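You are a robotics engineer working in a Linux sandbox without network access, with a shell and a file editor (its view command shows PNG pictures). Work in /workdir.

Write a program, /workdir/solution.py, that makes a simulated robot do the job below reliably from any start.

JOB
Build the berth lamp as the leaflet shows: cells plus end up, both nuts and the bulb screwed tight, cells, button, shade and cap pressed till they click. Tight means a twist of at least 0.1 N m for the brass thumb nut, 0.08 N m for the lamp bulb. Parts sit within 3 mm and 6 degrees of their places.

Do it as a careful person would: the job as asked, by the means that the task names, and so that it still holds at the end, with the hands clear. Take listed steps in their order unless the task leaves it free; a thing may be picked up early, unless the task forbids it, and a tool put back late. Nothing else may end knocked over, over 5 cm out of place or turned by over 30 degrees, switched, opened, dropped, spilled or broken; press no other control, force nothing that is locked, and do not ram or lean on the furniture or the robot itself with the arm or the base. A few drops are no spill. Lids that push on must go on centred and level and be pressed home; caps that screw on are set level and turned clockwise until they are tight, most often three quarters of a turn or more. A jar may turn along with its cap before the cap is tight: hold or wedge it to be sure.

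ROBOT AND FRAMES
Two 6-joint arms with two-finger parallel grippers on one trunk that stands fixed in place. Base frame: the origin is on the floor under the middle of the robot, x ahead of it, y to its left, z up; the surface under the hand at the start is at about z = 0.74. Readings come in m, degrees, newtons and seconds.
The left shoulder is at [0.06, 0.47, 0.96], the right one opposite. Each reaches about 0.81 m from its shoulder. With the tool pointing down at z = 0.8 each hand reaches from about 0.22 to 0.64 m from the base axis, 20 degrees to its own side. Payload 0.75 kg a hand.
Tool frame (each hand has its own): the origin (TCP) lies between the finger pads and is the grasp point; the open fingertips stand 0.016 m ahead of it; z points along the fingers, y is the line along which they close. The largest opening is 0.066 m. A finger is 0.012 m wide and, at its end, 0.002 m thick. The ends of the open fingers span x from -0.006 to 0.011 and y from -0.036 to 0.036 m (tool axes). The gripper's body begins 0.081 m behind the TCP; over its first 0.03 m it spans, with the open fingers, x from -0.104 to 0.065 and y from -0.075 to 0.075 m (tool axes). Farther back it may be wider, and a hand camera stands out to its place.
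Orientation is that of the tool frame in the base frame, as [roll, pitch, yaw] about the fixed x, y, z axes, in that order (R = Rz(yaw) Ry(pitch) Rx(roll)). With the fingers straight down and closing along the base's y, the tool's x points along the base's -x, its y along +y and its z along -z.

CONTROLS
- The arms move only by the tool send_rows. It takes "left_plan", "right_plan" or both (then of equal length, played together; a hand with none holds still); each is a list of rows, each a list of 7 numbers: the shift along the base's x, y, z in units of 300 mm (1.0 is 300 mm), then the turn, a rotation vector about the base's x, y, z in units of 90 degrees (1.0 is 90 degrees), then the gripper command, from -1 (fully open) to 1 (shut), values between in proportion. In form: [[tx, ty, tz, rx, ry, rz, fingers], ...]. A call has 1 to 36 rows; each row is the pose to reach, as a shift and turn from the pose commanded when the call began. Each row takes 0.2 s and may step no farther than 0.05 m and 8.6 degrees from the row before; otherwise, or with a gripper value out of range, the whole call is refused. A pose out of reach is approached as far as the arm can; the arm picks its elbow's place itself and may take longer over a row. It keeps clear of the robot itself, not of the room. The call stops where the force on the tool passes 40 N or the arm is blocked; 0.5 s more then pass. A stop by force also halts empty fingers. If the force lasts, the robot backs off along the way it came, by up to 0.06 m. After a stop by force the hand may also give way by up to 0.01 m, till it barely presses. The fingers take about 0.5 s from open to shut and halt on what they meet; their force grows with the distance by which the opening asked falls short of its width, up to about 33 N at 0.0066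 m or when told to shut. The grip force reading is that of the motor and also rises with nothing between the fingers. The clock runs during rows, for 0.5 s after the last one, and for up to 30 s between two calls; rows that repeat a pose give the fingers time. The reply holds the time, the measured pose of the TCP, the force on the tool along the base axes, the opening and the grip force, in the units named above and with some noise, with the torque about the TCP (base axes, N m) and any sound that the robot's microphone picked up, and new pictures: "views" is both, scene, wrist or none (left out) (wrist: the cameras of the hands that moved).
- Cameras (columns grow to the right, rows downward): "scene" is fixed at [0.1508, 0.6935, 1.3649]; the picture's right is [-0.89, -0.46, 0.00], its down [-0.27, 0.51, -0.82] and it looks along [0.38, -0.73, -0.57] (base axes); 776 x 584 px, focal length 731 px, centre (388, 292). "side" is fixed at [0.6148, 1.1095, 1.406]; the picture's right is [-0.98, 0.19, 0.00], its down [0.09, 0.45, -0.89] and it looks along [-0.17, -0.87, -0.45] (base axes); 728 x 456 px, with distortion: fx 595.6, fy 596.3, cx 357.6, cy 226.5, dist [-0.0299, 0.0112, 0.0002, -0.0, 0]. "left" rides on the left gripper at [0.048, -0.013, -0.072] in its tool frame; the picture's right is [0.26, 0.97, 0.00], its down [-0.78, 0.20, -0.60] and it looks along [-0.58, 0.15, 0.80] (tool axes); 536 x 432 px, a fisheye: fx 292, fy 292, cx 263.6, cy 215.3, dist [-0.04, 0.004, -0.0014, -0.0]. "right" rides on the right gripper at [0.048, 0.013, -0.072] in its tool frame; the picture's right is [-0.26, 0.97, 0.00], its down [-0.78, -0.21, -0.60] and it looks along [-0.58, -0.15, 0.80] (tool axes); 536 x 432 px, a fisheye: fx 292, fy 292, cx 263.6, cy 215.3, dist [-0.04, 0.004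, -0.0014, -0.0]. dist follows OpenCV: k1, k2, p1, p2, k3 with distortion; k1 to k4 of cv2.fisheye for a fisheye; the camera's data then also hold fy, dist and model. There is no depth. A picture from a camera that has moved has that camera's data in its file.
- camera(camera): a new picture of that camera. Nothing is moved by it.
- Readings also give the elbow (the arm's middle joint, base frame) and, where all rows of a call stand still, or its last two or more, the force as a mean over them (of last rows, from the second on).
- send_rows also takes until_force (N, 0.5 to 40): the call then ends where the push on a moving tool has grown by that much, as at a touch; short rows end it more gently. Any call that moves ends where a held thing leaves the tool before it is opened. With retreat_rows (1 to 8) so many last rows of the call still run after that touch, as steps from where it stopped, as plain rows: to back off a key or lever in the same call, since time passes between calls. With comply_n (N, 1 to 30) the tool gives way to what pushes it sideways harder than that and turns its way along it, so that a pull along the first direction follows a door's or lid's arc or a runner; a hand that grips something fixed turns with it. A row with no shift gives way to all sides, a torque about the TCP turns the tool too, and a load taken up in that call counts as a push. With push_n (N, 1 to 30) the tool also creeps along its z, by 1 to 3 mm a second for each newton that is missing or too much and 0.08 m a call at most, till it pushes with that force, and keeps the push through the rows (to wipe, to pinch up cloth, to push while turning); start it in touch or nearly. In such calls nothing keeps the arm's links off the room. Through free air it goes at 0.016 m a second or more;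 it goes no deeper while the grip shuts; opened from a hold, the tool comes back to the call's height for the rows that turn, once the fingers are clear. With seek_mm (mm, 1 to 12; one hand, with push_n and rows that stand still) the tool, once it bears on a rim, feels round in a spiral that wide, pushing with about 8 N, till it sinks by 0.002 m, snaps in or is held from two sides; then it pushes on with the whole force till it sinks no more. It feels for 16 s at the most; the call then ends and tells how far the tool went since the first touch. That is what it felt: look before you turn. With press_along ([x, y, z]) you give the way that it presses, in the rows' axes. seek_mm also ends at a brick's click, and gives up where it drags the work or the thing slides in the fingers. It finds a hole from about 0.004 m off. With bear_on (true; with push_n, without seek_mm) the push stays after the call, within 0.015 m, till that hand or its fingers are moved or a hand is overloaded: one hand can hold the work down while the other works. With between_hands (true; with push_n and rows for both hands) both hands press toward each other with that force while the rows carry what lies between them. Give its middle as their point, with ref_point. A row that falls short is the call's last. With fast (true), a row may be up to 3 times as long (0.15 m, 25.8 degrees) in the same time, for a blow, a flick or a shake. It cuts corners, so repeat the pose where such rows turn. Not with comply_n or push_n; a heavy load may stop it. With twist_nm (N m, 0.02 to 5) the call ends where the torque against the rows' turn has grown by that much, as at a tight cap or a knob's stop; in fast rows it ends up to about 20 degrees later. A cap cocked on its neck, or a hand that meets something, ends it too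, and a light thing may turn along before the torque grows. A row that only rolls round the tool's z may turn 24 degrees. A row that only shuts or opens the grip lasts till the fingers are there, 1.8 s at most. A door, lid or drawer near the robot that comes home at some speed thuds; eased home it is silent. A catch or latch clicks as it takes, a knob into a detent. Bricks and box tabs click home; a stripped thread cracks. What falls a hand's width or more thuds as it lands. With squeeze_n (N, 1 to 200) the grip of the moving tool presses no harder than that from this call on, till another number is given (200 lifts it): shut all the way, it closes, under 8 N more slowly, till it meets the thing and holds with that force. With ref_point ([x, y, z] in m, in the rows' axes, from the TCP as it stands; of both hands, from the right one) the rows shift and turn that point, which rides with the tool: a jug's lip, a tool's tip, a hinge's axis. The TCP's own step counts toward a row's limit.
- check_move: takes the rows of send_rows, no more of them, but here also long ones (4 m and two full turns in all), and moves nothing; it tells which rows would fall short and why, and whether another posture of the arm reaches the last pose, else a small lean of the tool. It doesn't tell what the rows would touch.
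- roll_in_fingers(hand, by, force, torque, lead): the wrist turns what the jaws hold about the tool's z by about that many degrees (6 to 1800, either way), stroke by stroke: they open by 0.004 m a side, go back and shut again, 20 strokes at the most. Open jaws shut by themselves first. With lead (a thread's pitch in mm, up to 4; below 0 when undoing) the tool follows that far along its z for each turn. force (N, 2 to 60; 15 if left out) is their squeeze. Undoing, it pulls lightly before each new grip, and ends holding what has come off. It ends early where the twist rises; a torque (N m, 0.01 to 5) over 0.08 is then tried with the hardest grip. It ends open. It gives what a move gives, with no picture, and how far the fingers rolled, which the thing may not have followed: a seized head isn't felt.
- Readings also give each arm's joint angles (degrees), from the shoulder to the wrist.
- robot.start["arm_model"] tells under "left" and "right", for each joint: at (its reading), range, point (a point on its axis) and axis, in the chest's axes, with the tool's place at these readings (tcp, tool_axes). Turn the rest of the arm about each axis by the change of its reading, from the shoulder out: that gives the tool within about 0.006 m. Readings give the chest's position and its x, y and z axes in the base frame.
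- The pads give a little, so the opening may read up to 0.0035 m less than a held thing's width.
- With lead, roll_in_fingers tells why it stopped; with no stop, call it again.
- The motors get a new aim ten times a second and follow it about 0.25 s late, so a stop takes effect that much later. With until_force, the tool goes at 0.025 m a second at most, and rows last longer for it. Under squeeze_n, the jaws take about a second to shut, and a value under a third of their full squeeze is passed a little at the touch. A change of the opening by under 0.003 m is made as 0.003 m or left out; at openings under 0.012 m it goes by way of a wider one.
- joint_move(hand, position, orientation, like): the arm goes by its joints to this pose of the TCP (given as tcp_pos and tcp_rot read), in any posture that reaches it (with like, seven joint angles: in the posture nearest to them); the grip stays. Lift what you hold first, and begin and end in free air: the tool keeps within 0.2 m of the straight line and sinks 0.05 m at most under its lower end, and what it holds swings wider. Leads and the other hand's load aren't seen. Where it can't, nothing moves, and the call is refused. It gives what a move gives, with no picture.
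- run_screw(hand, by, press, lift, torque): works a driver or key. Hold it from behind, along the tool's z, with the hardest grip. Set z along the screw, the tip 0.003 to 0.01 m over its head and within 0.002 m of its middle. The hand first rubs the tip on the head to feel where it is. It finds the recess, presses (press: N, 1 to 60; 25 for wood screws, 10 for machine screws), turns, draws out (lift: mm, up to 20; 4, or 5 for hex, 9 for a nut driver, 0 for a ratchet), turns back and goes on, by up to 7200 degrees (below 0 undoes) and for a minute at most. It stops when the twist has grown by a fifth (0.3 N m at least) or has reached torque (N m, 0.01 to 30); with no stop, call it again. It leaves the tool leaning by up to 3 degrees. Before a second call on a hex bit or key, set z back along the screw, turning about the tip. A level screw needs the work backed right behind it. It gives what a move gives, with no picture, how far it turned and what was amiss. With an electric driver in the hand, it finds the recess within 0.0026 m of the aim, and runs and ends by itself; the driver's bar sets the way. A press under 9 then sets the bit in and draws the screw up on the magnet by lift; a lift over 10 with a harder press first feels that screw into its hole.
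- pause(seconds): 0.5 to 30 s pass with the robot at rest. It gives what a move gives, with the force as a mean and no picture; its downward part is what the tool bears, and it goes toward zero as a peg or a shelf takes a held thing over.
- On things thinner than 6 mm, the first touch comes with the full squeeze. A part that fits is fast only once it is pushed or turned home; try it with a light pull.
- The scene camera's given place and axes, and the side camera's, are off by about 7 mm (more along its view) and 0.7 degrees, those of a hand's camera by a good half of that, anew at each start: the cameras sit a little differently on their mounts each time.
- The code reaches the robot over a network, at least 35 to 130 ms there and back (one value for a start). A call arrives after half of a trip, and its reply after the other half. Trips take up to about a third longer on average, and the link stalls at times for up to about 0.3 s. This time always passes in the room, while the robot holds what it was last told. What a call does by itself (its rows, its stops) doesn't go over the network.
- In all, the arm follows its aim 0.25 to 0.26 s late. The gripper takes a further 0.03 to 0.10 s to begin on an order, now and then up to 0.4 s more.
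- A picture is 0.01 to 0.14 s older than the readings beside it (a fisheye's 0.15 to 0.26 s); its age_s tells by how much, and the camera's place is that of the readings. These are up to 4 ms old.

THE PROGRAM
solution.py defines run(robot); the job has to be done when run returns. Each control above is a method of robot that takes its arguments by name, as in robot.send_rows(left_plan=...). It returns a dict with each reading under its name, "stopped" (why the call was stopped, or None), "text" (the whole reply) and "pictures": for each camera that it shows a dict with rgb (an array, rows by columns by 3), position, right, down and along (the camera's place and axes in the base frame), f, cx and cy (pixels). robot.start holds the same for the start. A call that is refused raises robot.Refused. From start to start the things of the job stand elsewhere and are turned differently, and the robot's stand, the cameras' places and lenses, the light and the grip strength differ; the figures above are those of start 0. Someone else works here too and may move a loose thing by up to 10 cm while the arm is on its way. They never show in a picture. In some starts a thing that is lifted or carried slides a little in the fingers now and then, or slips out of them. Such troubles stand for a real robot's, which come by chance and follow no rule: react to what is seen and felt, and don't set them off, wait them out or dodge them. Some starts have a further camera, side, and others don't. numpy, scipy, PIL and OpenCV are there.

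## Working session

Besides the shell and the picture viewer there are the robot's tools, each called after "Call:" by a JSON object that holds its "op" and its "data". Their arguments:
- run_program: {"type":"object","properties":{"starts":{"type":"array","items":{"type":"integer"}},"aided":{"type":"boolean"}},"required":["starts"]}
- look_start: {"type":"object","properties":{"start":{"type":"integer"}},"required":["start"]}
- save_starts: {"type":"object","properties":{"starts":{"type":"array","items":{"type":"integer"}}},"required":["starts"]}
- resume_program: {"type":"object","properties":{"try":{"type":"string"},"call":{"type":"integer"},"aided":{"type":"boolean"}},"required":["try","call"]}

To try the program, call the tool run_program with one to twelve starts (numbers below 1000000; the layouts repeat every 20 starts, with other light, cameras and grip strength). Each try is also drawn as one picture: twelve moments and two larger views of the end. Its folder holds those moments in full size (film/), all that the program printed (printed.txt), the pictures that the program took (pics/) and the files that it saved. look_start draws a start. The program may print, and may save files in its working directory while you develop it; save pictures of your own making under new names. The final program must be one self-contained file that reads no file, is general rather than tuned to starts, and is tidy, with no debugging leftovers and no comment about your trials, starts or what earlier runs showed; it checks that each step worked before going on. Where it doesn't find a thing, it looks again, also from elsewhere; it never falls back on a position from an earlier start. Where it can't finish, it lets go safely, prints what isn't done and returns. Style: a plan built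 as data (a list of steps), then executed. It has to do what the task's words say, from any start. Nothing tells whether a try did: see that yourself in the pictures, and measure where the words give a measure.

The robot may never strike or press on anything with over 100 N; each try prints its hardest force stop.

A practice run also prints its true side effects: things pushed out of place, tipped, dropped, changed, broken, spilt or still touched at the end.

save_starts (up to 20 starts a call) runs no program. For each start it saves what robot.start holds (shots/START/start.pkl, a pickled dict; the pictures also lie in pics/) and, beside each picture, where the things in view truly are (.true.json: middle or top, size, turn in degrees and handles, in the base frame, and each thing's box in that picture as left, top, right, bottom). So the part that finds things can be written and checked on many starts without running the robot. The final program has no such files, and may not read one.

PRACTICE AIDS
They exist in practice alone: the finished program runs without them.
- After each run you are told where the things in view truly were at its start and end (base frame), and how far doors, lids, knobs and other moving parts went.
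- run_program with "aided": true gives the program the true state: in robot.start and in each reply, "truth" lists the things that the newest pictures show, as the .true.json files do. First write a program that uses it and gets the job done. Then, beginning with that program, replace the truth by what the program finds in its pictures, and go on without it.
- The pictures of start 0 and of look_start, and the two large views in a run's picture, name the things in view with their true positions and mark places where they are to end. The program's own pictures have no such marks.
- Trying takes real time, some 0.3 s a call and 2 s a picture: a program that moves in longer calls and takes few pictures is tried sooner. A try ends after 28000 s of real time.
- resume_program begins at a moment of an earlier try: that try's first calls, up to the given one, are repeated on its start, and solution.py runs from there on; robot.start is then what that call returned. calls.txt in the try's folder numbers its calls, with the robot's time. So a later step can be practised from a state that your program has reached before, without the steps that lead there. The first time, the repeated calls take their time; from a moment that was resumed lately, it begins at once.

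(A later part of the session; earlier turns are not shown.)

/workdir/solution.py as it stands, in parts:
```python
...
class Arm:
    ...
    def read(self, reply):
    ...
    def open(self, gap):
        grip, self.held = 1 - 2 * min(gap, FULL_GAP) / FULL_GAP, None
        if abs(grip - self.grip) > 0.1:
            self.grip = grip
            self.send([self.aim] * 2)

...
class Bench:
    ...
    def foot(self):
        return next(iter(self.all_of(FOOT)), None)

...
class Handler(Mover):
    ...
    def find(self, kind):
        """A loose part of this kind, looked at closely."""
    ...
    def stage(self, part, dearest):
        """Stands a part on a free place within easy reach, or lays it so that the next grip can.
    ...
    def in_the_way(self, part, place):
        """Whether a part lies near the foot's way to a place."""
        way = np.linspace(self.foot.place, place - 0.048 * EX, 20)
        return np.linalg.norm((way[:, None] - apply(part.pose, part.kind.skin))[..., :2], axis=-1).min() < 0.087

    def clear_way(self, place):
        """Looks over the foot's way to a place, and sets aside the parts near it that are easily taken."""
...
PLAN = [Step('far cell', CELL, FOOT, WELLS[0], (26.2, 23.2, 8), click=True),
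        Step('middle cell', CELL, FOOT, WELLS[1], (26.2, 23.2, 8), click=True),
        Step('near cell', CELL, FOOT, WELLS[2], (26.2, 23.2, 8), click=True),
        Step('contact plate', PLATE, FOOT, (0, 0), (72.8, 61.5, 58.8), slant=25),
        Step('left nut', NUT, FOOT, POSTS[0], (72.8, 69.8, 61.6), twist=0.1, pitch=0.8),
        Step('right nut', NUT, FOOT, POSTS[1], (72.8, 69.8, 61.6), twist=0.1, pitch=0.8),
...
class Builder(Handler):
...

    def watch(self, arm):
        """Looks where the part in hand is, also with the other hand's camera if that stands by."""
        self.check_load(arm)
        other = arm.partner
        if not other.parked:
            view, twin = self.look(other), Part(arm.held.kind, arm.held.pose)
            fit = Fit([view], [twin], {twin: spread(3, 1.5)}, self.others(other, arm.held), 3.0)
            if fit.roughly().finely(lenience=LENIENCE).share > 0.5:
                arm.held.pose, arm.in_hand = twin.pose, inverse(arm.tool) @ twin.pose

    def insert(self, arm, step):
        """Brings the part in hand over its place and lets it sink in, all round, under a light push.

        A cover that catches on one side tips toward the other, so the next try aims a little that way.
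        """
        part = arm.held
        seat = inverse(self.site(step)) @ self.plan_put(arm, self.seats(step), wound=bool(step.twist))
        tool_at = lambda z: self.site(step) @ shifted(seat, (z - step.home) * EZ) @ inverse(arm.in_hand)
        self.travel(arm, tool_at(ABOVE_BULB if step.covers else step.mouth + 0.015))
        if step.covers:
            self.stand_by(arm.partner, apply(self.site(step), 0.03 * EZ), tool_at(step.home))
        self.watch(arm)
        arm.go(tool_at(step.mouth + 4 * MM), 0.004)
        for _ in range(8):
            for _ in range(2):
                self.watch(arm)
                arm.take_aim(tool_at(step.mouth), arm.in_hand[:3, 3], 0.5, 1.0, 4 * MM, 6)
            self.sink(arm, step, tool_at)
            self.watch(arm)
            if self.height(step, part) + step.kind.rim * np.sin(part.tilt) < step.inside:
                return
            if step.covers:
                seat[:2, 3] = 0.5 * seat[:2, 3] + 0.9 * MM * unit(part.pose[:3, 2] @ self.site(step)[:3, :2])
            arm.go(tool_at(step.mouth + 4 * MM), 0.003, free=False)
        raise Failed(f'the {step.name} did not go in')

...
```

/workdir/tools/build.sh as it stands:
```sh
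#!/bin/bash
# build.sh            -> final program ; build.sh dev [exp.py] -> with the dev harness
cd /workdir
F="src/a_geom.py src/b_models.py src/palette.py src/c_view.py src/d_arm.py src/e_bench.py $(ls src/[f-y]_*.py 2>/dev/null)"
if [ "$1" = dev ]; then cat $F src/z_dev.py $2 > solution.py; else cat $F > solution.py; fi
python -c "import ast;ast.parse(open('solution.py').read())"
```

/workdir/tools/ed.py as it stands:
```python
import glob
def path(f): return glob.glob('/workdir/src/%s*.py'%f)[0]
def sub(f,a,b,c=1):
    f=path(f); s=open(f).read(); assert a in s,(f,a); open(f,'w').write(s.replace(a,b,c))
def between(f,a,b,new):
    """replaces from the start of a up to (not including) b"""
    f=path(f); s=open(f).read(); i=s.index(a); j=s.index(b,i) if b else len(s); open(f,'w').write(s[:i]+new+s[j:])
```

View /workdir/out/x.png

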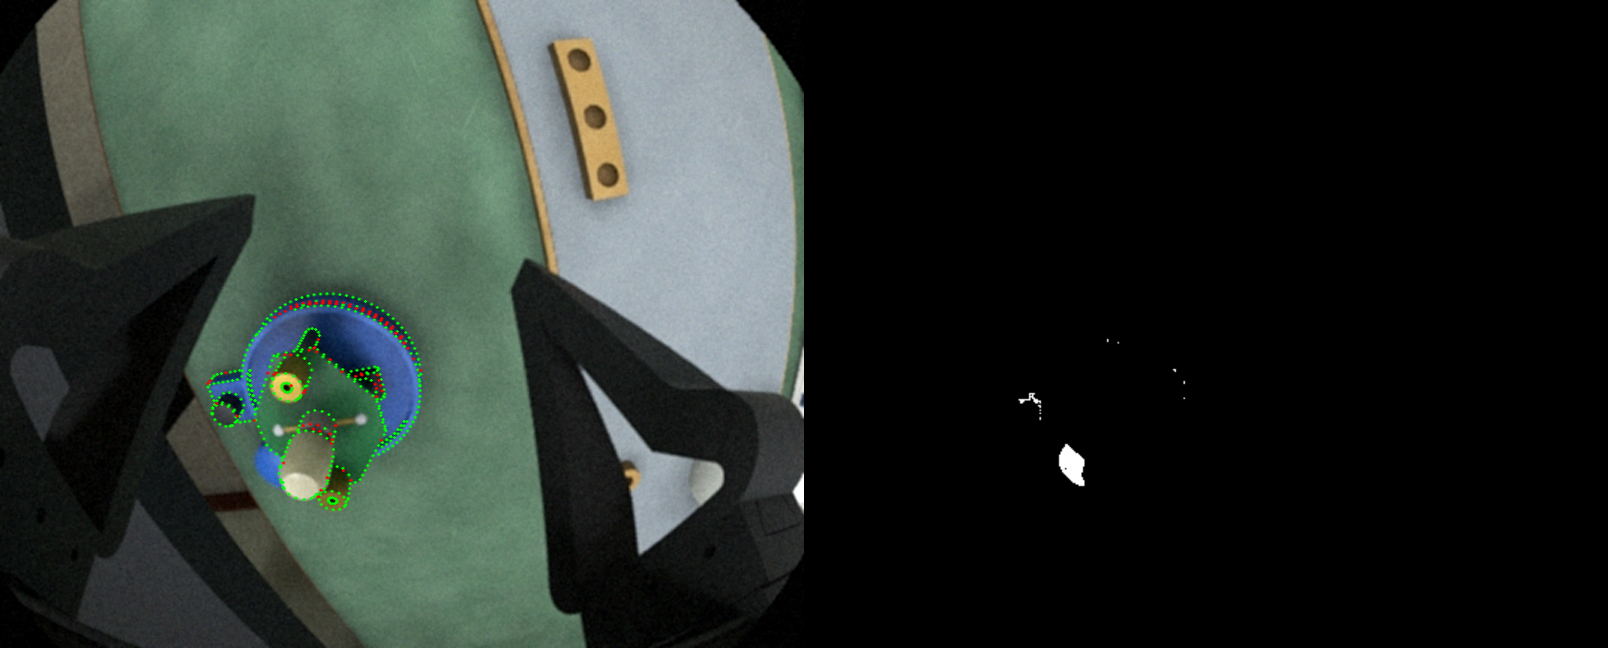

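```bash
cd /workdir; export OPENBLAS_NUM_THREADS=1; python - <<'E'
exec(open('/workdir/tools/ed.py').read())
sub('h','''            if step.covers:
                self.clear_way(self.foot.place)
''','''            if step.covers:
                self.make_room(PLAN[PLAN.index(step) + 1:])
''')
sub('h','''    def watch(self, arm):''','''    def make_room(self, steps):
        """Sets aside the parts for these steps that lie too near the lamp to be taken once it is covered."""
        for step in steps:
            part = self.find(step.kind)
            if self.in_the_way(part, self.foot.place):
                self.stage(part, 60)

    def watch(self, arm):''')
E
tools/build.sh; awk 'length>120' solution.py | wc -l; rm -rf out/src_bak_037; cp -r src out/src_bak_037; (timeout 400 python tools/fake.py 12 2>&1 | tail -5); cp solution.py out/solution_038.py
```

```text
0
The lamp is built.
fake time 1100, pictures 130, real 95
```

Call:
{"op": "run_program", "data": {"starts": [136,137,138,139,140,141,142,143,144,145,146,155]}}

```text
start 136: the program ran to its end; ended at 1937 s after 887 calls; force stops 0; side effects: none; picture: runs/038_start136/film.png
truly, at the start (base frame, m): contact plate middle [0.593, 0.19, 0.76], turned -78.0 degrees; green cell middle [0.496, 0.352, 0.753], turned 127.0 degrees; green cell middle [0.473, 0.19, 0.78], turned -90.0 degrees; green cell middle [0.507, 0.13, 0.759], turned -70.0 degrees; brass thumb nut middle [0.457, 0.326, 0.761], turned -51.0 degrees; brass thumb nut middle [0.695, 0.371, 0.749], turned -134.0 degrees; lamp bulb middle [0.487, -0.186, 0.765], turned 92.0 degrees; dimmer button middle [0.395, -0.177, 0.748], turned -128.0 degrees; lamp shade middle [0.617, -0.152, 0.815], turned -78.0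 degrees; shade cap middle [0.506, -0.313, 0.75], turned 26.0 degrees; lamp foot middle [0.533, 0.03, 0.789], turned -90.0 degrees; lamp parts board middle [0.553, 0.03, 0.753], turned -90.0 degrees
truly, at the end (base frame, m): contact plate middle [0.33, 0.019, 0.808], turned -90.0 degrees; green cell middle [0.304, 0.019, 0.773], turned -92.0 degrees; green cell middle [0.356, 0.019, 0.773], turned -180.0 degrees; green cell middle [0.33, 0.019, 0.773], turned 59.0 degrees; brass thumb nut middle [0.33, 0.059, 0.814], turned 176.0 degrees; brass thumb nut middle [0.838, 0.331, 0.749], turned -130.0 degrees; lamp bulb middle [0.487, -0.186, 0.765], turned 92.0 degrees; dimmer button middle [0.395, -0.177, 0.748], turned -128.0 degrees; lamp shade middle [0.617, -0.152, 0.815], turned -78.0 degrees; shade cap middle [0.506, -0.313, 0.75], turned 26.0 degrees
truly, parts that move: brown carton right bottom flap turns from 90 (shut) to 0 (open) degrees: -0 at the start, -0 to -0 on the way, -0 at the end
While fitting the right nut: the thumb nut slipped out of the fingers.
While fitting the right nut: no thumb nut was found.
While fitting the right nut: no thumb nut was found.
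While fitting the right nut: no thumb nut was found.
While fitting the right nut: no thumb nut was found.
While fitting the right nut: no thumb nut was found.
While fitting the right nut: no thumb nut was found.
While fitting the right nut: no thumb nut was found.
While fitting the right nut: no thumb nut was found.
While fitting the right nut: no thumb nut was found.
Not done: fitting the right nut, fitting the bulb, fitting the button, fitting the shade, fitting the cap.

start 137: the program ran to its end; ended at 1832 s after 1167 calls; force stops 0; side effects: none; picture: runs/038_start137/film.png
truly, at the start (base frame, m): contact plate middle [0.593, 0.19, 0.76], turned -78.0 degrees; green cell middle [0.494, 0.243, 0.759], turned 0.0 degrees; green cell middle [0.473, 0.19, 0.78], turned -90.0 degrees; green cell middle [0.441, 0.144, 0.759], turned 19.0 degrees; brass thumb nut middle [0.41, 0.325, 0.752], turned 179.0 degrees; brass thumb nut middle [0.665, 0.25, 0.761], turned -41.0 degrees; lamp bulb middle [0.389, -0.222, 0.752], turned 3.0 degrees; dimmer button middle [0.386, -0.087, 0.748], turned -101.0 degrees; lamp shade middle [0.622, -0.14, 0.815], turned 86.0 degrees; shade cap middle [0.563, -0.3, 0.75], turned -38.0 degrees; lamp foot middle [0.533, 0.03, 0.789], turned -90.0 degrees; lamp parts board middle [0.553, 0.03, 0.753], turned -90.0 degrees; red t-shirt middle [0.676, 0.488, 0.784], its own corners (two of the hem, then the upper outer ends) [[0.77, 0.496, 0.743], [0.665, 0.469, 0.742], [0.756, 0.617, 0.752], [0.745, 0.428, 0.741]], the middle of its top edge [0.565, 0.52, 0.745], 12% lying open
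truly, at the end (base frame, m): contact plate middle [0.329, 0.019, 0.808], turned -93.0 degrees; green cell middle [0.303, 0.022, 0.773], turned 101.0 degrees; green cell middle [0.354, 0.019, 0.773], turned 148.0 degrees; green cell middle [0.328, 0.02, 0.773], turned 33.0 degrees; brass thumb nut middle [0.331, 0.06, 0.814], turned -117.0 degrees; brass thumb nut middle [0.326, -0.02, 0.814], turned 121.0 degrees; lamp bulb middle [0.329, 0.019, 0.831], turned 117.0 degrees; dimmer button middle [0.252, 0.025, 0.766], turned -13.0 degrees; lamp shade middle [0.328, 0.02, 0.821], turned 90.0 degrees; shade cap middle [0.328, 0.02, 0.885], turned -30.0 degrees; red t-shirt middle [0.676, 0.488, 0.784], its own corners (two of the hem, then the upper outer ends) [[0.77, 0.496, 0.743], [0.665, 0.469, 0.742], [0.756, 0.617, 0.752], [0.745, 0.428, 0.741]], the middle of its top edge [0.565, 0.52, 0.745], 12% lying open
While fitting the shade: the shade did not go in.
The lamp is built.

start 138: the program ran to its end; ended at 1719 s after 1029 calls; force stops 0; side effects: none; picture: runs/038_start138/film.png
truly, at the start (base frame, m): contact plate middle [0.593, 0.19, 0.76], turned -78.0 degrees; green cell middle [0.517, 0.236, 0.759], turned -60.0 degrees; green cell middle [0.473, 0.19, 0.78], turned -90.0 degrees; green cell middle [0.496, 0.143, 0.759], turned -7.0 degrees; brass thumb nut middle [0.523, 0.313, 0.761], turned -67.0 degrees; brass thumb nut middle [0.625, 0.318, 0.761], turned -40.0 degrees; lamp bulb middle [0.408, -0.085, 0.753], turned -175.0 degrees; dimmer button middle [0.377, -0.033, 0.748], turned 175.0 degrees; lamp shade middle [0.572, -0.118, 0.815], turned -169.0 degrees; shade cap middle [0.464, -0.283, 0.758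], turned 69.0 degrees; lamp foot middle [0.533, 0.03, 0.789], turned -90.0 degrees; lamp parts board middle [0.553, 0.03, 0.753], turned -90.0 degrees
truly, at the end (base frame, m): contact plate middle [0.331, 0.015, 0.808], turned -91.0 degrees; green cell middle [0.305, 0.016, 0.773], turned -92.0 degrees; green cell middle [0.357, 0.015, 0.774], turned -75.0 degrees; green cell middle [0.331, 0.016, 0.773], turned -78.0 degrees; brass thumb nut middle [0.332, 0.056, 0.814], turned -44.0 degrees; brass thumb nut middle [0.33, -0.024, 0.814], turned -47.0 degrees; lamp bulb middle [0.331, 0.015, 0.831], turned -54.0 degrees; dimmer button middle [0.254, 0.018, 0.766], turned 29.0 degrees; lamp shade middle [0.331, 0.016, 0.821], turned 154.0 degrees; shade cap middle [0.331, 0.016, 0.885], turned -171.0 degrees
The lamp is built.

start 139: the program ran to its end; ended at 1812 s after 1101 calls; force stops 0; side effects: none; picture: runs/038_start139/film.png
truly, at the start (base frame, m): contact plate middle [0.593, 0.19, 0.76], turned -78.0 degrees; green cell middle [0.478, 0.311, 0.759], turned -99.0 degrees; green cell middle [0.45, 0.284, 0.759], turned 5.0 degrees; green cell middle [0.384, 0.212, 0.747], turned -83.0 degrees; brass thumb nut middle [0.525, 0.351, 0.749], turned -175.0 degrees; brass thumb nut middle [0.738, 0.313, 0.749], turned -15.0 degrees; lamp bulb middle [0.462, -0.319, 0.752], turned -43.0 degrees; dimmer button middle [0.409, -0.285, 0.748], turned 162.0 degrees; lamp shade middle [0.621, -0.128, 0.815], turned 100.0 degrees; shade cap middle [0.388, -0.053, 0.75], turned 162.0 degrees; lamp foot middle [0.533, 0.03, 0.789], turned -90.0 degrees; lamp parts board middle [0.553, 0.03, 0.753], turned -90.0 degrees
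truly, at the end (base frame, m): contact plate middle [0.338, 0.019, 0.808], turned -92.0 degrees; green cell middle [0.311, 0.019, 0.774], turned 54.0 degrees; green cell middle [0.337, 0.019, 0.773], turned 91.0 degrees; green cell middle [0.363, 0.018, 0.773], turned 38.0 degrees; brass thumb nut middle [0.339, 0.059, 0.814], turned 161.0 degrees; brass thumb nut middle [0.336, -0.021, 0.814], turned -109.0 degrees; lamp bulb middle [0.338, 0.019, 0.831], turned -71.0 degrees; dimmer button middle [0.26, 0.021, 0.766], turned -35.0 degrees; lamp shade middle [0.337, 0.019, 0.821], turned 164.0 degrees; shade cap middle [0.337, 0.019, 0.885], turned 144.0 degrees
The lamp is built.

start 140: the program ran to its end; ended at 1535 s after 946 calls; force stops 0; side effects: none; picture: runs/038_start140/film.png
truly, at the start (base frame, m): contact plate middle [0.593, 0.14, 0.76], turned -78.0 degrees; green cell middle [0.498, 0.324, 0.747], turned -95.0 degrees; green cell middle [0.473, 0.14, 0.78], turned -90.0 degrees; green cell middle [0.375, 0.057, 0.747], turned 47.0 degrees; brass thumb nut middle [0.436, 0.301, 0.749], turned 21.0 degrees; brass thumb nut middle [0.56, 0.246, 0.761], turned -124.0 degrees; lamp bulb middle [0.416, -0.329, 0.752], turned 140.0 degrees; dimmer button middle [0.415, -0.153, 0.748], turned 69.0 degrees; lamp shade middle [0.598, -0.17, 0.815], turned -90.0 degrees; shade cap middle [0.44, -0.256, 0.762], turned 103.0 degrees; lamp foot middle [0.533, -0.02, 0.789], turned -90.0 degrees; lamp parts board middle [0.553, -0.02, 0.753], turned -90.0 degrees
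truly, at the end (base frame, m): contact plate middle [0.317, 0.016, 0.808], turned -94.0 degrees; green cell middle [0.291, 0.018, 0.773], turned 97.0 degrees; green cell middle [0.343, 0.015, 0.773], turned -153.0 degrees; green cell middle [0.317, 0.017, 0.773], turned -100.0 degrees; brass thumb nut middle [0.319, 0.057, 0.814], turned 152.0 degrees; brass thumb nut middle [0.314, -0.023, 0.814], turned 160.0 degrees; lamp bulb middle [0.317, 0.016, 0.831], turned -148.0 degrees; dimmer button middle [0.24, 0.022, 0.766], turned 97.0 degrees; lamp shade middle [0.317, 0.017, 0.821], turned -138.0 degrees; shade cap middle [0.317, 0.017, 0.885], turned 130.0 degrees; red tape gun middle [0.457, 0.719, 0.769], turned 10.0 degrees
The lamp is built.

start 141: the program ran to its end; ended at 1614 s after 979 calls; force stops 0; side effects: none; picture: runs/038_start141/film.png
truly, at the start (base frame, m): contact plate middle [0.593, 0.19, 0.76], turned -78.0 degrees; green cell middle [0.526, 0.288, 0.759], turned -2.0 degrees; green cell middle [0.473, 0.19, 0.78], turned -90.0 degrees; green cell middle [0.411, 0.092, 0.747], turned -158.0 degrees; brass thumb nut middle [0.454, 0.366, 0.749], turned 154.0 degrees; brass thumb nut middle [0.659, 0.306, 0.761], turned -163.0 degrees; lamp bulb middle [0.45, -0.225, 0.764], turned 133.0 degrees; dimmer button middle [0.394, -0.165, 0.748], turned 81.0 degrees; lamp shade middle [0.598, -0.12, 0.815], turned -90.0 degrees; shade cap middle [0.463, -0.302, 0.75], turned 94.0 degrees; lamp foot middle [0.533, 0.03, 0.789], turned -90.0 degrees; lamp parts board middle [0.553, 0.03, 0.753], turned -90.0 degrees
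truly, at the end (base frame, m): contact plate middle [0.317, 0.019, 0.808], turned -100.0 degrees; green cell middle [0.292, 0.024, 0.773], turned -107.0 degrees; green cell middle [0.318, 0.02, 0.773], turned -37.0 degrees; green cell middle [0.344, 0.016, 0.773], turned -152.0 degrees; brass thumb nut middle [0.325, 0.059, 0.814], turned 16.0 degrees; brass thumb nut middle [0.311, -0.019, 0.814], turned -173.0 degrees; lamp bulb middle [0.317, 0.019, 0.831], turned 96.0 degrees; dimmer button middle [0.242, 0.033, 0.766], turned 116.0 degrees; lamp shade middle [0.318, 0.02, 0.821], turned 0.0 degrees; shade cap middle [0.318, 0.02, 0.885], turned -124.0 degrees
While fitting the near cell: the cell slipped out of the fingers.
The lamp is built.

start 142: the program ran to its end; ended at 1739 s after 1039 calls; force stops 0; side effects: none; picture: runs/038_start142/film.png
truly, at the start (base frame, m): contact plate middle [0.593, 0.19, 0.76], turned -78.0 degrees; green cell middle [0.48, 0.397, 0.747], turned -57.0 degrees; green cell middle [0.41, 0.185, 0.747], turned 3.0 degrees; green cell middle [0.396, 0.139, 0.747], turned -52.0 degrees; brass thumb nut middle [0.474, 0.296, 0.761], turned -70.0 degrees; brass thumb nut middle [0.571, 0.314, 0.761], turned -29.0 degrees; lamp bulb middle [0.545, -0.315, 0.752], turned -8.0 degrees; dimmer button middle [0.39, -0.205, 0.748], turned -180.0 degrees; lamp shade middle [0.598, -0.12, 0.815], turned -90.0 degrees; shade cap middle [0.434, -0.113, 0.762], turned 62.0 degrees; lamp foot middle [0.533, 0.03, 0.789], turned -90.0 degrees; lamp parts board middle [0.553, 0.03, 0.753], turned -90.0 degrees
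truly, at the end (base frame, m): contact plate middle [0.348, 0.015, 0.808], turned -95.0 degrees; green cell middle [0.322, 0.018, 0.773], turned -86.0 degrees; green cell middle [0.348, 0.016, 0.773], turned 72.0 degrees; green cell middle [0.374, 0.014, 0.773], turned 83.0 degrees; brass thumb nut middle [0.351, 0.056, 0.814], turned -64.0 degrees; brass thumb nut middle [0.345, -0.024, 0.814], turned -145.0 degrees; lamp bulb middle [0.348, 0.015, 0.831], turned 100.0 degrees; dimmer button middle [0.271, 0.023, 0.766], turned -147.0 degrees; lamp shade middle [0.348, 0.016, 0.821], turned -128.0 degrees; shade cap middle [0.348, 0.016, 0.885], turned 116.0 degrees; red t-shirt middle [0.676, 0.487, 0.784], its own corners (two of the hem, then the upper outer ends) [[0.77, 0.496, 0.743], [0.666, 0.468, 0.742], [0.757, 0.616, 0.752], [0.745, 0.428, 0.741]], the middle of its top edge [0.566, 0.52, 0.745], 12% lying open
While fitting the middle cell: the cell is no longer where it was.
The lamp is built.

start 143: the program ran to its end; ended at 1814 s after 1102 calls; force stops 0; side effects: none; picture: runs/038_start143/film.png
truly, at the start (base frame, m): contact plate middle [0.593, 0.14, 0.76], turned -78.0 degrees; green cell middle [0.489, 0.31, 0.747], turned 8.0 degrees; green cell middle [0.473, 0.14, 0.78], turned -90.0 degrees; green cell middle [0.4, 0.017, 0.747], turned -93.0 degrees; brass thumb nut middle [0.439, 0.267, 0.761], turned -37.0 degrees; brass thumb nut middle [0.617, 0.255, 0.761], turned 55.0 degrees; lamp bulb middle [0.574, -0.299, 0.764], turned -58.0 degrees; dimmer button middle [0.52, -0.374, 0.748], turned 57.0 degrees; lamp shade middle [0.635, -0.186, 0.815], turned 179.0 degrees; shade cap middle [0.465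, -0.332, 0.759], turned 96.0 degrees; lamp foot middle [0.533, -0.02, 0.789], turned -90.0 degrees; lamp parts board middle [0.553, -0.02, 0.753], turned -90.0 degrees
truly, at the end (base frame, m): contact plate middle [0.341, 0.009, 0.808], turned -100.0 degrees; green cell middle [0.315, 0.014, 0.773], turned 156.0 degrees; green cell middle [0.367, 0.006, 0.773], turned 131.0 degrees; green cell middle [0.341, 0.01, 0.773], turned -119.0 degrees; brass thumb nut middle [0.347, 0.049, 0.814], turned 163.0 degrees; brass thumb nut middle [0.335, -0.03, 0.814], turned 138.0 degrees; lamp bulb middle [0.341, 0.009, 0.831], turned 47.0 degrees; dimmer button middle [0.265, 0.022, 0.766], turned -137.0 degrees; lamp shade middle [0.341, 0.01, 0.821], turned 144.0 degrees; shade cap middle [0.341, 0.01, 0.885], turned -167.0 degrees; red tape gun middle [0.457, 0.719, 0.769], turned 10.0 degrees; red t-shirt middle [0.676, 0.437, 0.784], its own corners (two of the hem, then the upper outer ends) [[0.77, 0.446, 0.743], [0.666, 0.418, 0.742], [0.757, 0.566, 0.752], [0.745, 0.378, 0.741]], the middle of its top edge [0.566, 0.47, 0.745], 12% lying open
While fitting the contact plate: the contact plate is no longer where it was.
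The lamp is built.

start 144: the program ran to its end; ended at 1719 s after 1061 calls; force stops 0; side effects: none; picture: runs/038_start144/film.png
truly, at the start (base frame, m): contact plate middle [0.593, 0.19, 0.76], turned -78.0 degrees; green cell middle [0.462, 0.257, 0.759], turned 63.0 degrees; green cell middle [0.5, 0.18, 0.759], turned 5.0 degrees; green cell middle [0.511, 0.125, 0.759], turned 61.0 degrees; brass thumb nut middle [0.525, 0.346, 0.752], turned 84.0 degrees; brass thumb nut middle [0.589, 0.377, 0.749], turned -96.0 degrees; lamp bulb middle [0.404, -0.206, 0.752], turned 72.0 degrees; dimmer button middle [0.433, -0.288, 0.748], turned 130.0 degrees; lamp shade middle [0.599, -0.161, 0.815], turned 165.0 degrees; shade cap middle [0.396, -0.091, 0.75], turned -9.0 degrees; lamp foot middle [0.533, 0.03, 0.789], turned -90.0 degrees; lamp parts board middle [0.553, 0.03, 0.753], turned -90.0 degrees
truly, at the end (base frame, m): contact plate middle [0.328, 0.015, 0.808], turned -94.0 degrees; green cell middle [0.302, 0.017, 0.773], turned 73.0 degrees; green cell middle [0.328, 0.015, 0.773], turned 47.0 degrees; green cell middle [0.354, 0.013, 0.773], turned 78.0 degrees; brass thumb nut middle [0.331, 0.055, 0.814], turned 46.0 degrees; brass thumb nut middle [0.325, -0.025, 0.814], turned -124.0 degrees; lamp bulb middle [0.328, 0.015, 0.831], turned 91.0 degrees; dimmer button middle [0.252, 0.021, 0.766], turned -144.0 degrees; lamp shade middle [0.328, 0.015, 0.821], turned -94.0 degrees; shade cap middle [0.328, 0.015, 0.885], turned -53.0 degrees; red t-shirt middle [0.676, 0.487, 0.783], its own corners (two of the hem, then the upper outer ends) [[0.77, 0.496, 0.744], [0.666, 0.468, 0.742], [0.757, 0.617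, 0.752], [0.745, 0.428, 0.741]], the middle of its top edge [0.566, 0.52, 0.745], 12% lying open
While fitting the middle cell: the hand did not get down to the cell.
The lamp is built.

start 145: the program ran to its end; ended at 1731 s after 1064 calls; force stops 0; side effects: none; picture: runs/038_start145/film.png
truly, at the start (base frame, m): contact plate middle [0.593, 0.19, 0.76], turned -78.0 degrees; green cell middle [0.503, 0.271, 0.759], turned -66.0 degrees; green cell middle [0.473, 0.19, 0.78], turned -90.0 degrees; green cell middle [0.382, 0.078, 0.747], turned -105.0 degrees; brass thumb nut middle [0.456, 0.345, 0.752], turned 110.0 degrees; brass thumb nut middle [0.66, 0.328, 0.761], turned -45.0 degrees; lamp bulb middle [0.618, -0.347, 0.753], turned -55.0 degrees; dimmer button middle [0.391, -0.08, 0.748], turned -28.0 degrees; lamp shade middle [0.58, -0.149, 0.815], turned -104.0 degrees; shade cap middle [0.457, -0.24, 0.762], turned -34.0 degrees; lamp foot middle [0.533, 0.03, 0.789], turned -90.0 degrees; lamp parts board middle [0.553, 0.03, 0.753], turned -90.0 degrees
truly, at the end (base frame, m): contact plate middle [0.334, 0.02, 0.808], turned -95.0 degrees; green cell middle [0.308, 0.023, 0.773], turned 88.0 degrees; green cell middle [0.334, 0.02, 0.773], turned -20.0 degrees; green cell middle [0.36, 0.018, 0.773], turned -148.0 degrees; brass thumb nut middle [0.337, 0.06, 0.814], turned -94.0 degrees; lamp bulb middle [0.334, 0.02, 0.831], turned -18.0 degrees; dimmer button middle [0.257, 0.027, 0.766], turned -165.0 degrees; lamp shade middle [0.334, 0.02, 0.821], turned -139.0 degrees; shade cap middle [0.334, 0.02, 0.885], turned -79.0 degrees
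The lamp is built.

start 146: the program ran to its end; ended at 1888 s after 1101 calls; force stops 0; side effects: none; picture: runs/038_start146/film.png
truly, at the start (base frame, m): contact plate middle [0.593, 0.09, 0.76], turned -78.0 degrees; green cell middle [0.494, 0.273, 0.747], turned -16.0 degrees; green cell middle [0.392, 0.08, 0.747], turned 101.0 degrees; green cell middle [0.405, -0.032, 0.747], turned 45.0 degrees; brass thumb nut middle [0.449, 0.219, 0.761], turned 23.0 degrees; brass thumb nut middle [0.629, 0.194, 0.761], turned -43.0 degrees; lamp bulb middle [0.512, -0.287, 0.764], turned -27.0 degrees; dimmer button middle [0.54, -0.333, 0.76], turned -33.0 degrees; lamp shade middle [0.598, -0.22, 0.815], turned -90.0 degrees; shade cap middle [0.525, -0.386, 0.758], turned 0.0 degrees; lamp foot middle [0.533, -0.07, 0.789], turned -90.0 degrees; lamp parts board middle [0.553, -0.07, 0.753], turned -90.0 degrees
truly, at the end (base frame, m): contact plate middle [0.327, 0.026, 0.808], turned -99.0 degrees; green cell middle [0.301, 0.031, 0.774], turned 89.0 degrees; green cell middle [0.352, 0.023, 0.773], turned -57.0 degrees; green cell middle [0.327, 0.027, 0.773], turned -131.0 degrees; brass thumb nut middle [0.333, 0.067, 0.814], turned 15.0 degrees; brass thumb nut middle [0.32, -0.012, 0.814], turned 169.0 degrees; lamp bulb middle [0.327, 0.026, 0.831], turned -42.0 degrees; dimmer button middle [0.251, 0.04, 0.766], turned 128.0 degrees; lamp shade middle [0.327, 0.027, 0.821], turned -102.0 degrees; shade cap middle [0.327, 0.027, 0.885], turned 113.0 degrees; red tape gun middle [0.457, 0.669, 0.769], turned 10.0 degrees; red t-shirt middle [0.676, 0.387, 0.784], its own corners (two of the hem, then the upper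 outer ends) [[0.77, 0.396, 0.743], [0.666, 0.368, 0.742], [0.757, 0.516, 0.752], [0.745, 0.328, 0.741]], the middle of its top edge [0.566, 0.42, 0.745], 12% lying open
While fitting the contact plate: the contact plate is no longer where it was.
The lamp is built.

start 155: the program ran to its end; ended at 1838 s after 1108 calls; force stops 0; side effects: none; picture: runs/038_start155/film.png
truly, at the start (base frame, m): contact plate middle [0.643, 0.14, 0.76], turned -78.0 degrees; green cell middle [0.52, 0.268, 0.759], turned -2.0 degrees; green cell middle [0.523, 0.14, 0.78], turned -90.0 degrees; green cell middle [0.438, -0.011, 0.747], turned 16.0 degrees; brass thumb nut middle [0.539, 0.212, 0.761], turned -33.0 degrees; brass thumb nut middle [0.61, 0.228, 0.761], turned -83.0 degrees; lamp bulb middle [0.625, -0.301, 0.765], turned -72.0 degrees; dimmer button middle [0.529, -0.366, 0.748], turned 23.0 degrees; lamp shade middle [0.66, -0.185, 0.815], turned 178.0 degrees; shade cap middle [0.444, -0.101, 0.75], turned -93.0 degrees; lamp foot middle [0.583, -0.02, 0.789], turned -90.0 degrees; lamp parts board middle [0.603, -0.02, 0.753], turned -90.0 degrees
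truly, at the end (base frame, m): contact plate middle [0.319, 0.019, 0.808], turned -93.0 degrees; green cell middle [0.293, 0.021, 0.773], turned 23.0 degrees; green cell middle [0.345, 0.018, 0.773], turned 127.0 degrees; green cell middle [0.319, 0.019, 0.773], turned 6.0 degrees; brass thumb nut middle [0.32, 0.059, 0.814], turned 138.0 degrees; brass thumb nut middle [0.317, -0.021, 0.814], turned 4.0 degrees; lamp bulb middle [0.319, 0.019, 0.831], turned -61.0 degrees; dimmer button middle [0.242, 0.023, 0.766], turned 80.0 degrees; lamp shade middle [0.319, 0.019, 0.821], turned -4.0 degrees; shade cap middle [0.319, 0.019, 0.885], turned 155.0 degrees
While fitting the cap: the shade cap is no longer where it was.
The lamp is built.
```

```bash
cd /workdir; export OPENBLAS_NUM_THREADS=1; cat tools/verify.py; python tools/verify.py cells runs/038_start1*; python tools/verify.py nuts runs/038_start1*; cmp solution.py runs/038_start155/solution.py && echo same
```

```text
# close-ups of the cells (last picture at the lamp before the plate is fetched) and of the nuts (other hand's view at the shade)
exec(open('/workdir/tools/lib.py').read())
what=sys.argv[1]; ims=[];lab=[]
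for run in sys.argv[2:]:
    fs=sorted((f for f in glob.glob(run+'/pics/*.png') if f.endswith(('left.png','right.png')) and not os.path.basename(f).startswith('000')),key=lambda f:int(os.path.basename(f).split('_')[0]))
    P=[json.load(open(f[:-4]+'.json')) for f in fs]
    pos=np.array([p['position'] for p in P]); al=np.array([p['along'] for p in P])
    aim=pos+al*((0.78-pos[:,2])/al[:,2])[:,None]
    at=(np.linalg.norm(pos[:,:2]-[0.33,0.02],axis=1)<0.085)&(pos[:,2]<0.95)
    blocks=[];k=0
    while k<len(fs):
        if at[k]:
            j=k
            while j+1<len(fs) and at[j+1]: j+=1
            blocks.append((k,j)); k=j
        k+=1
    if what=='cells':
        first=next(k for k in range(12,len(fs)) if at[max(k-3,0):k].any() and not at[k] and norm(aim[k,:2]-[0.6,0.17])<0.075 and sum(b[1]<k for b in blocks)>=3)
        k=max(j for _,j in blocks if j<first)
    else:
        k=max(k for k in range(len(fs)) if fs[k].endswith('left.png'))
        while fs[k-2].endswith('left.png'): k-=2
    v=View(picture(fs[k])); c=v.project(np.array([0.33,0.02,0.8])).astype(int); r=125 if what=='cells' else 100
    im=cv2.copyMakeBorder(cv2.imread(fs[k]),200,200,200,200,cv2.BORDER_CONSTANT)[c[1]+200-r:c[1]+200+r,c[0]+200-r:c[0]+200+r]
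    im=(255*(im/255.)**0.7).astype(np.uint8)
    ims.append(cv2.resize(im,(390,390),interpolation=cv2.INTER_CUBIC)); lab.append(run.split('start')[-1]+' '+os.path.basename(fs[k]))
mont(ims,4,1.0,f'out/{what}.png',lab)
same
```

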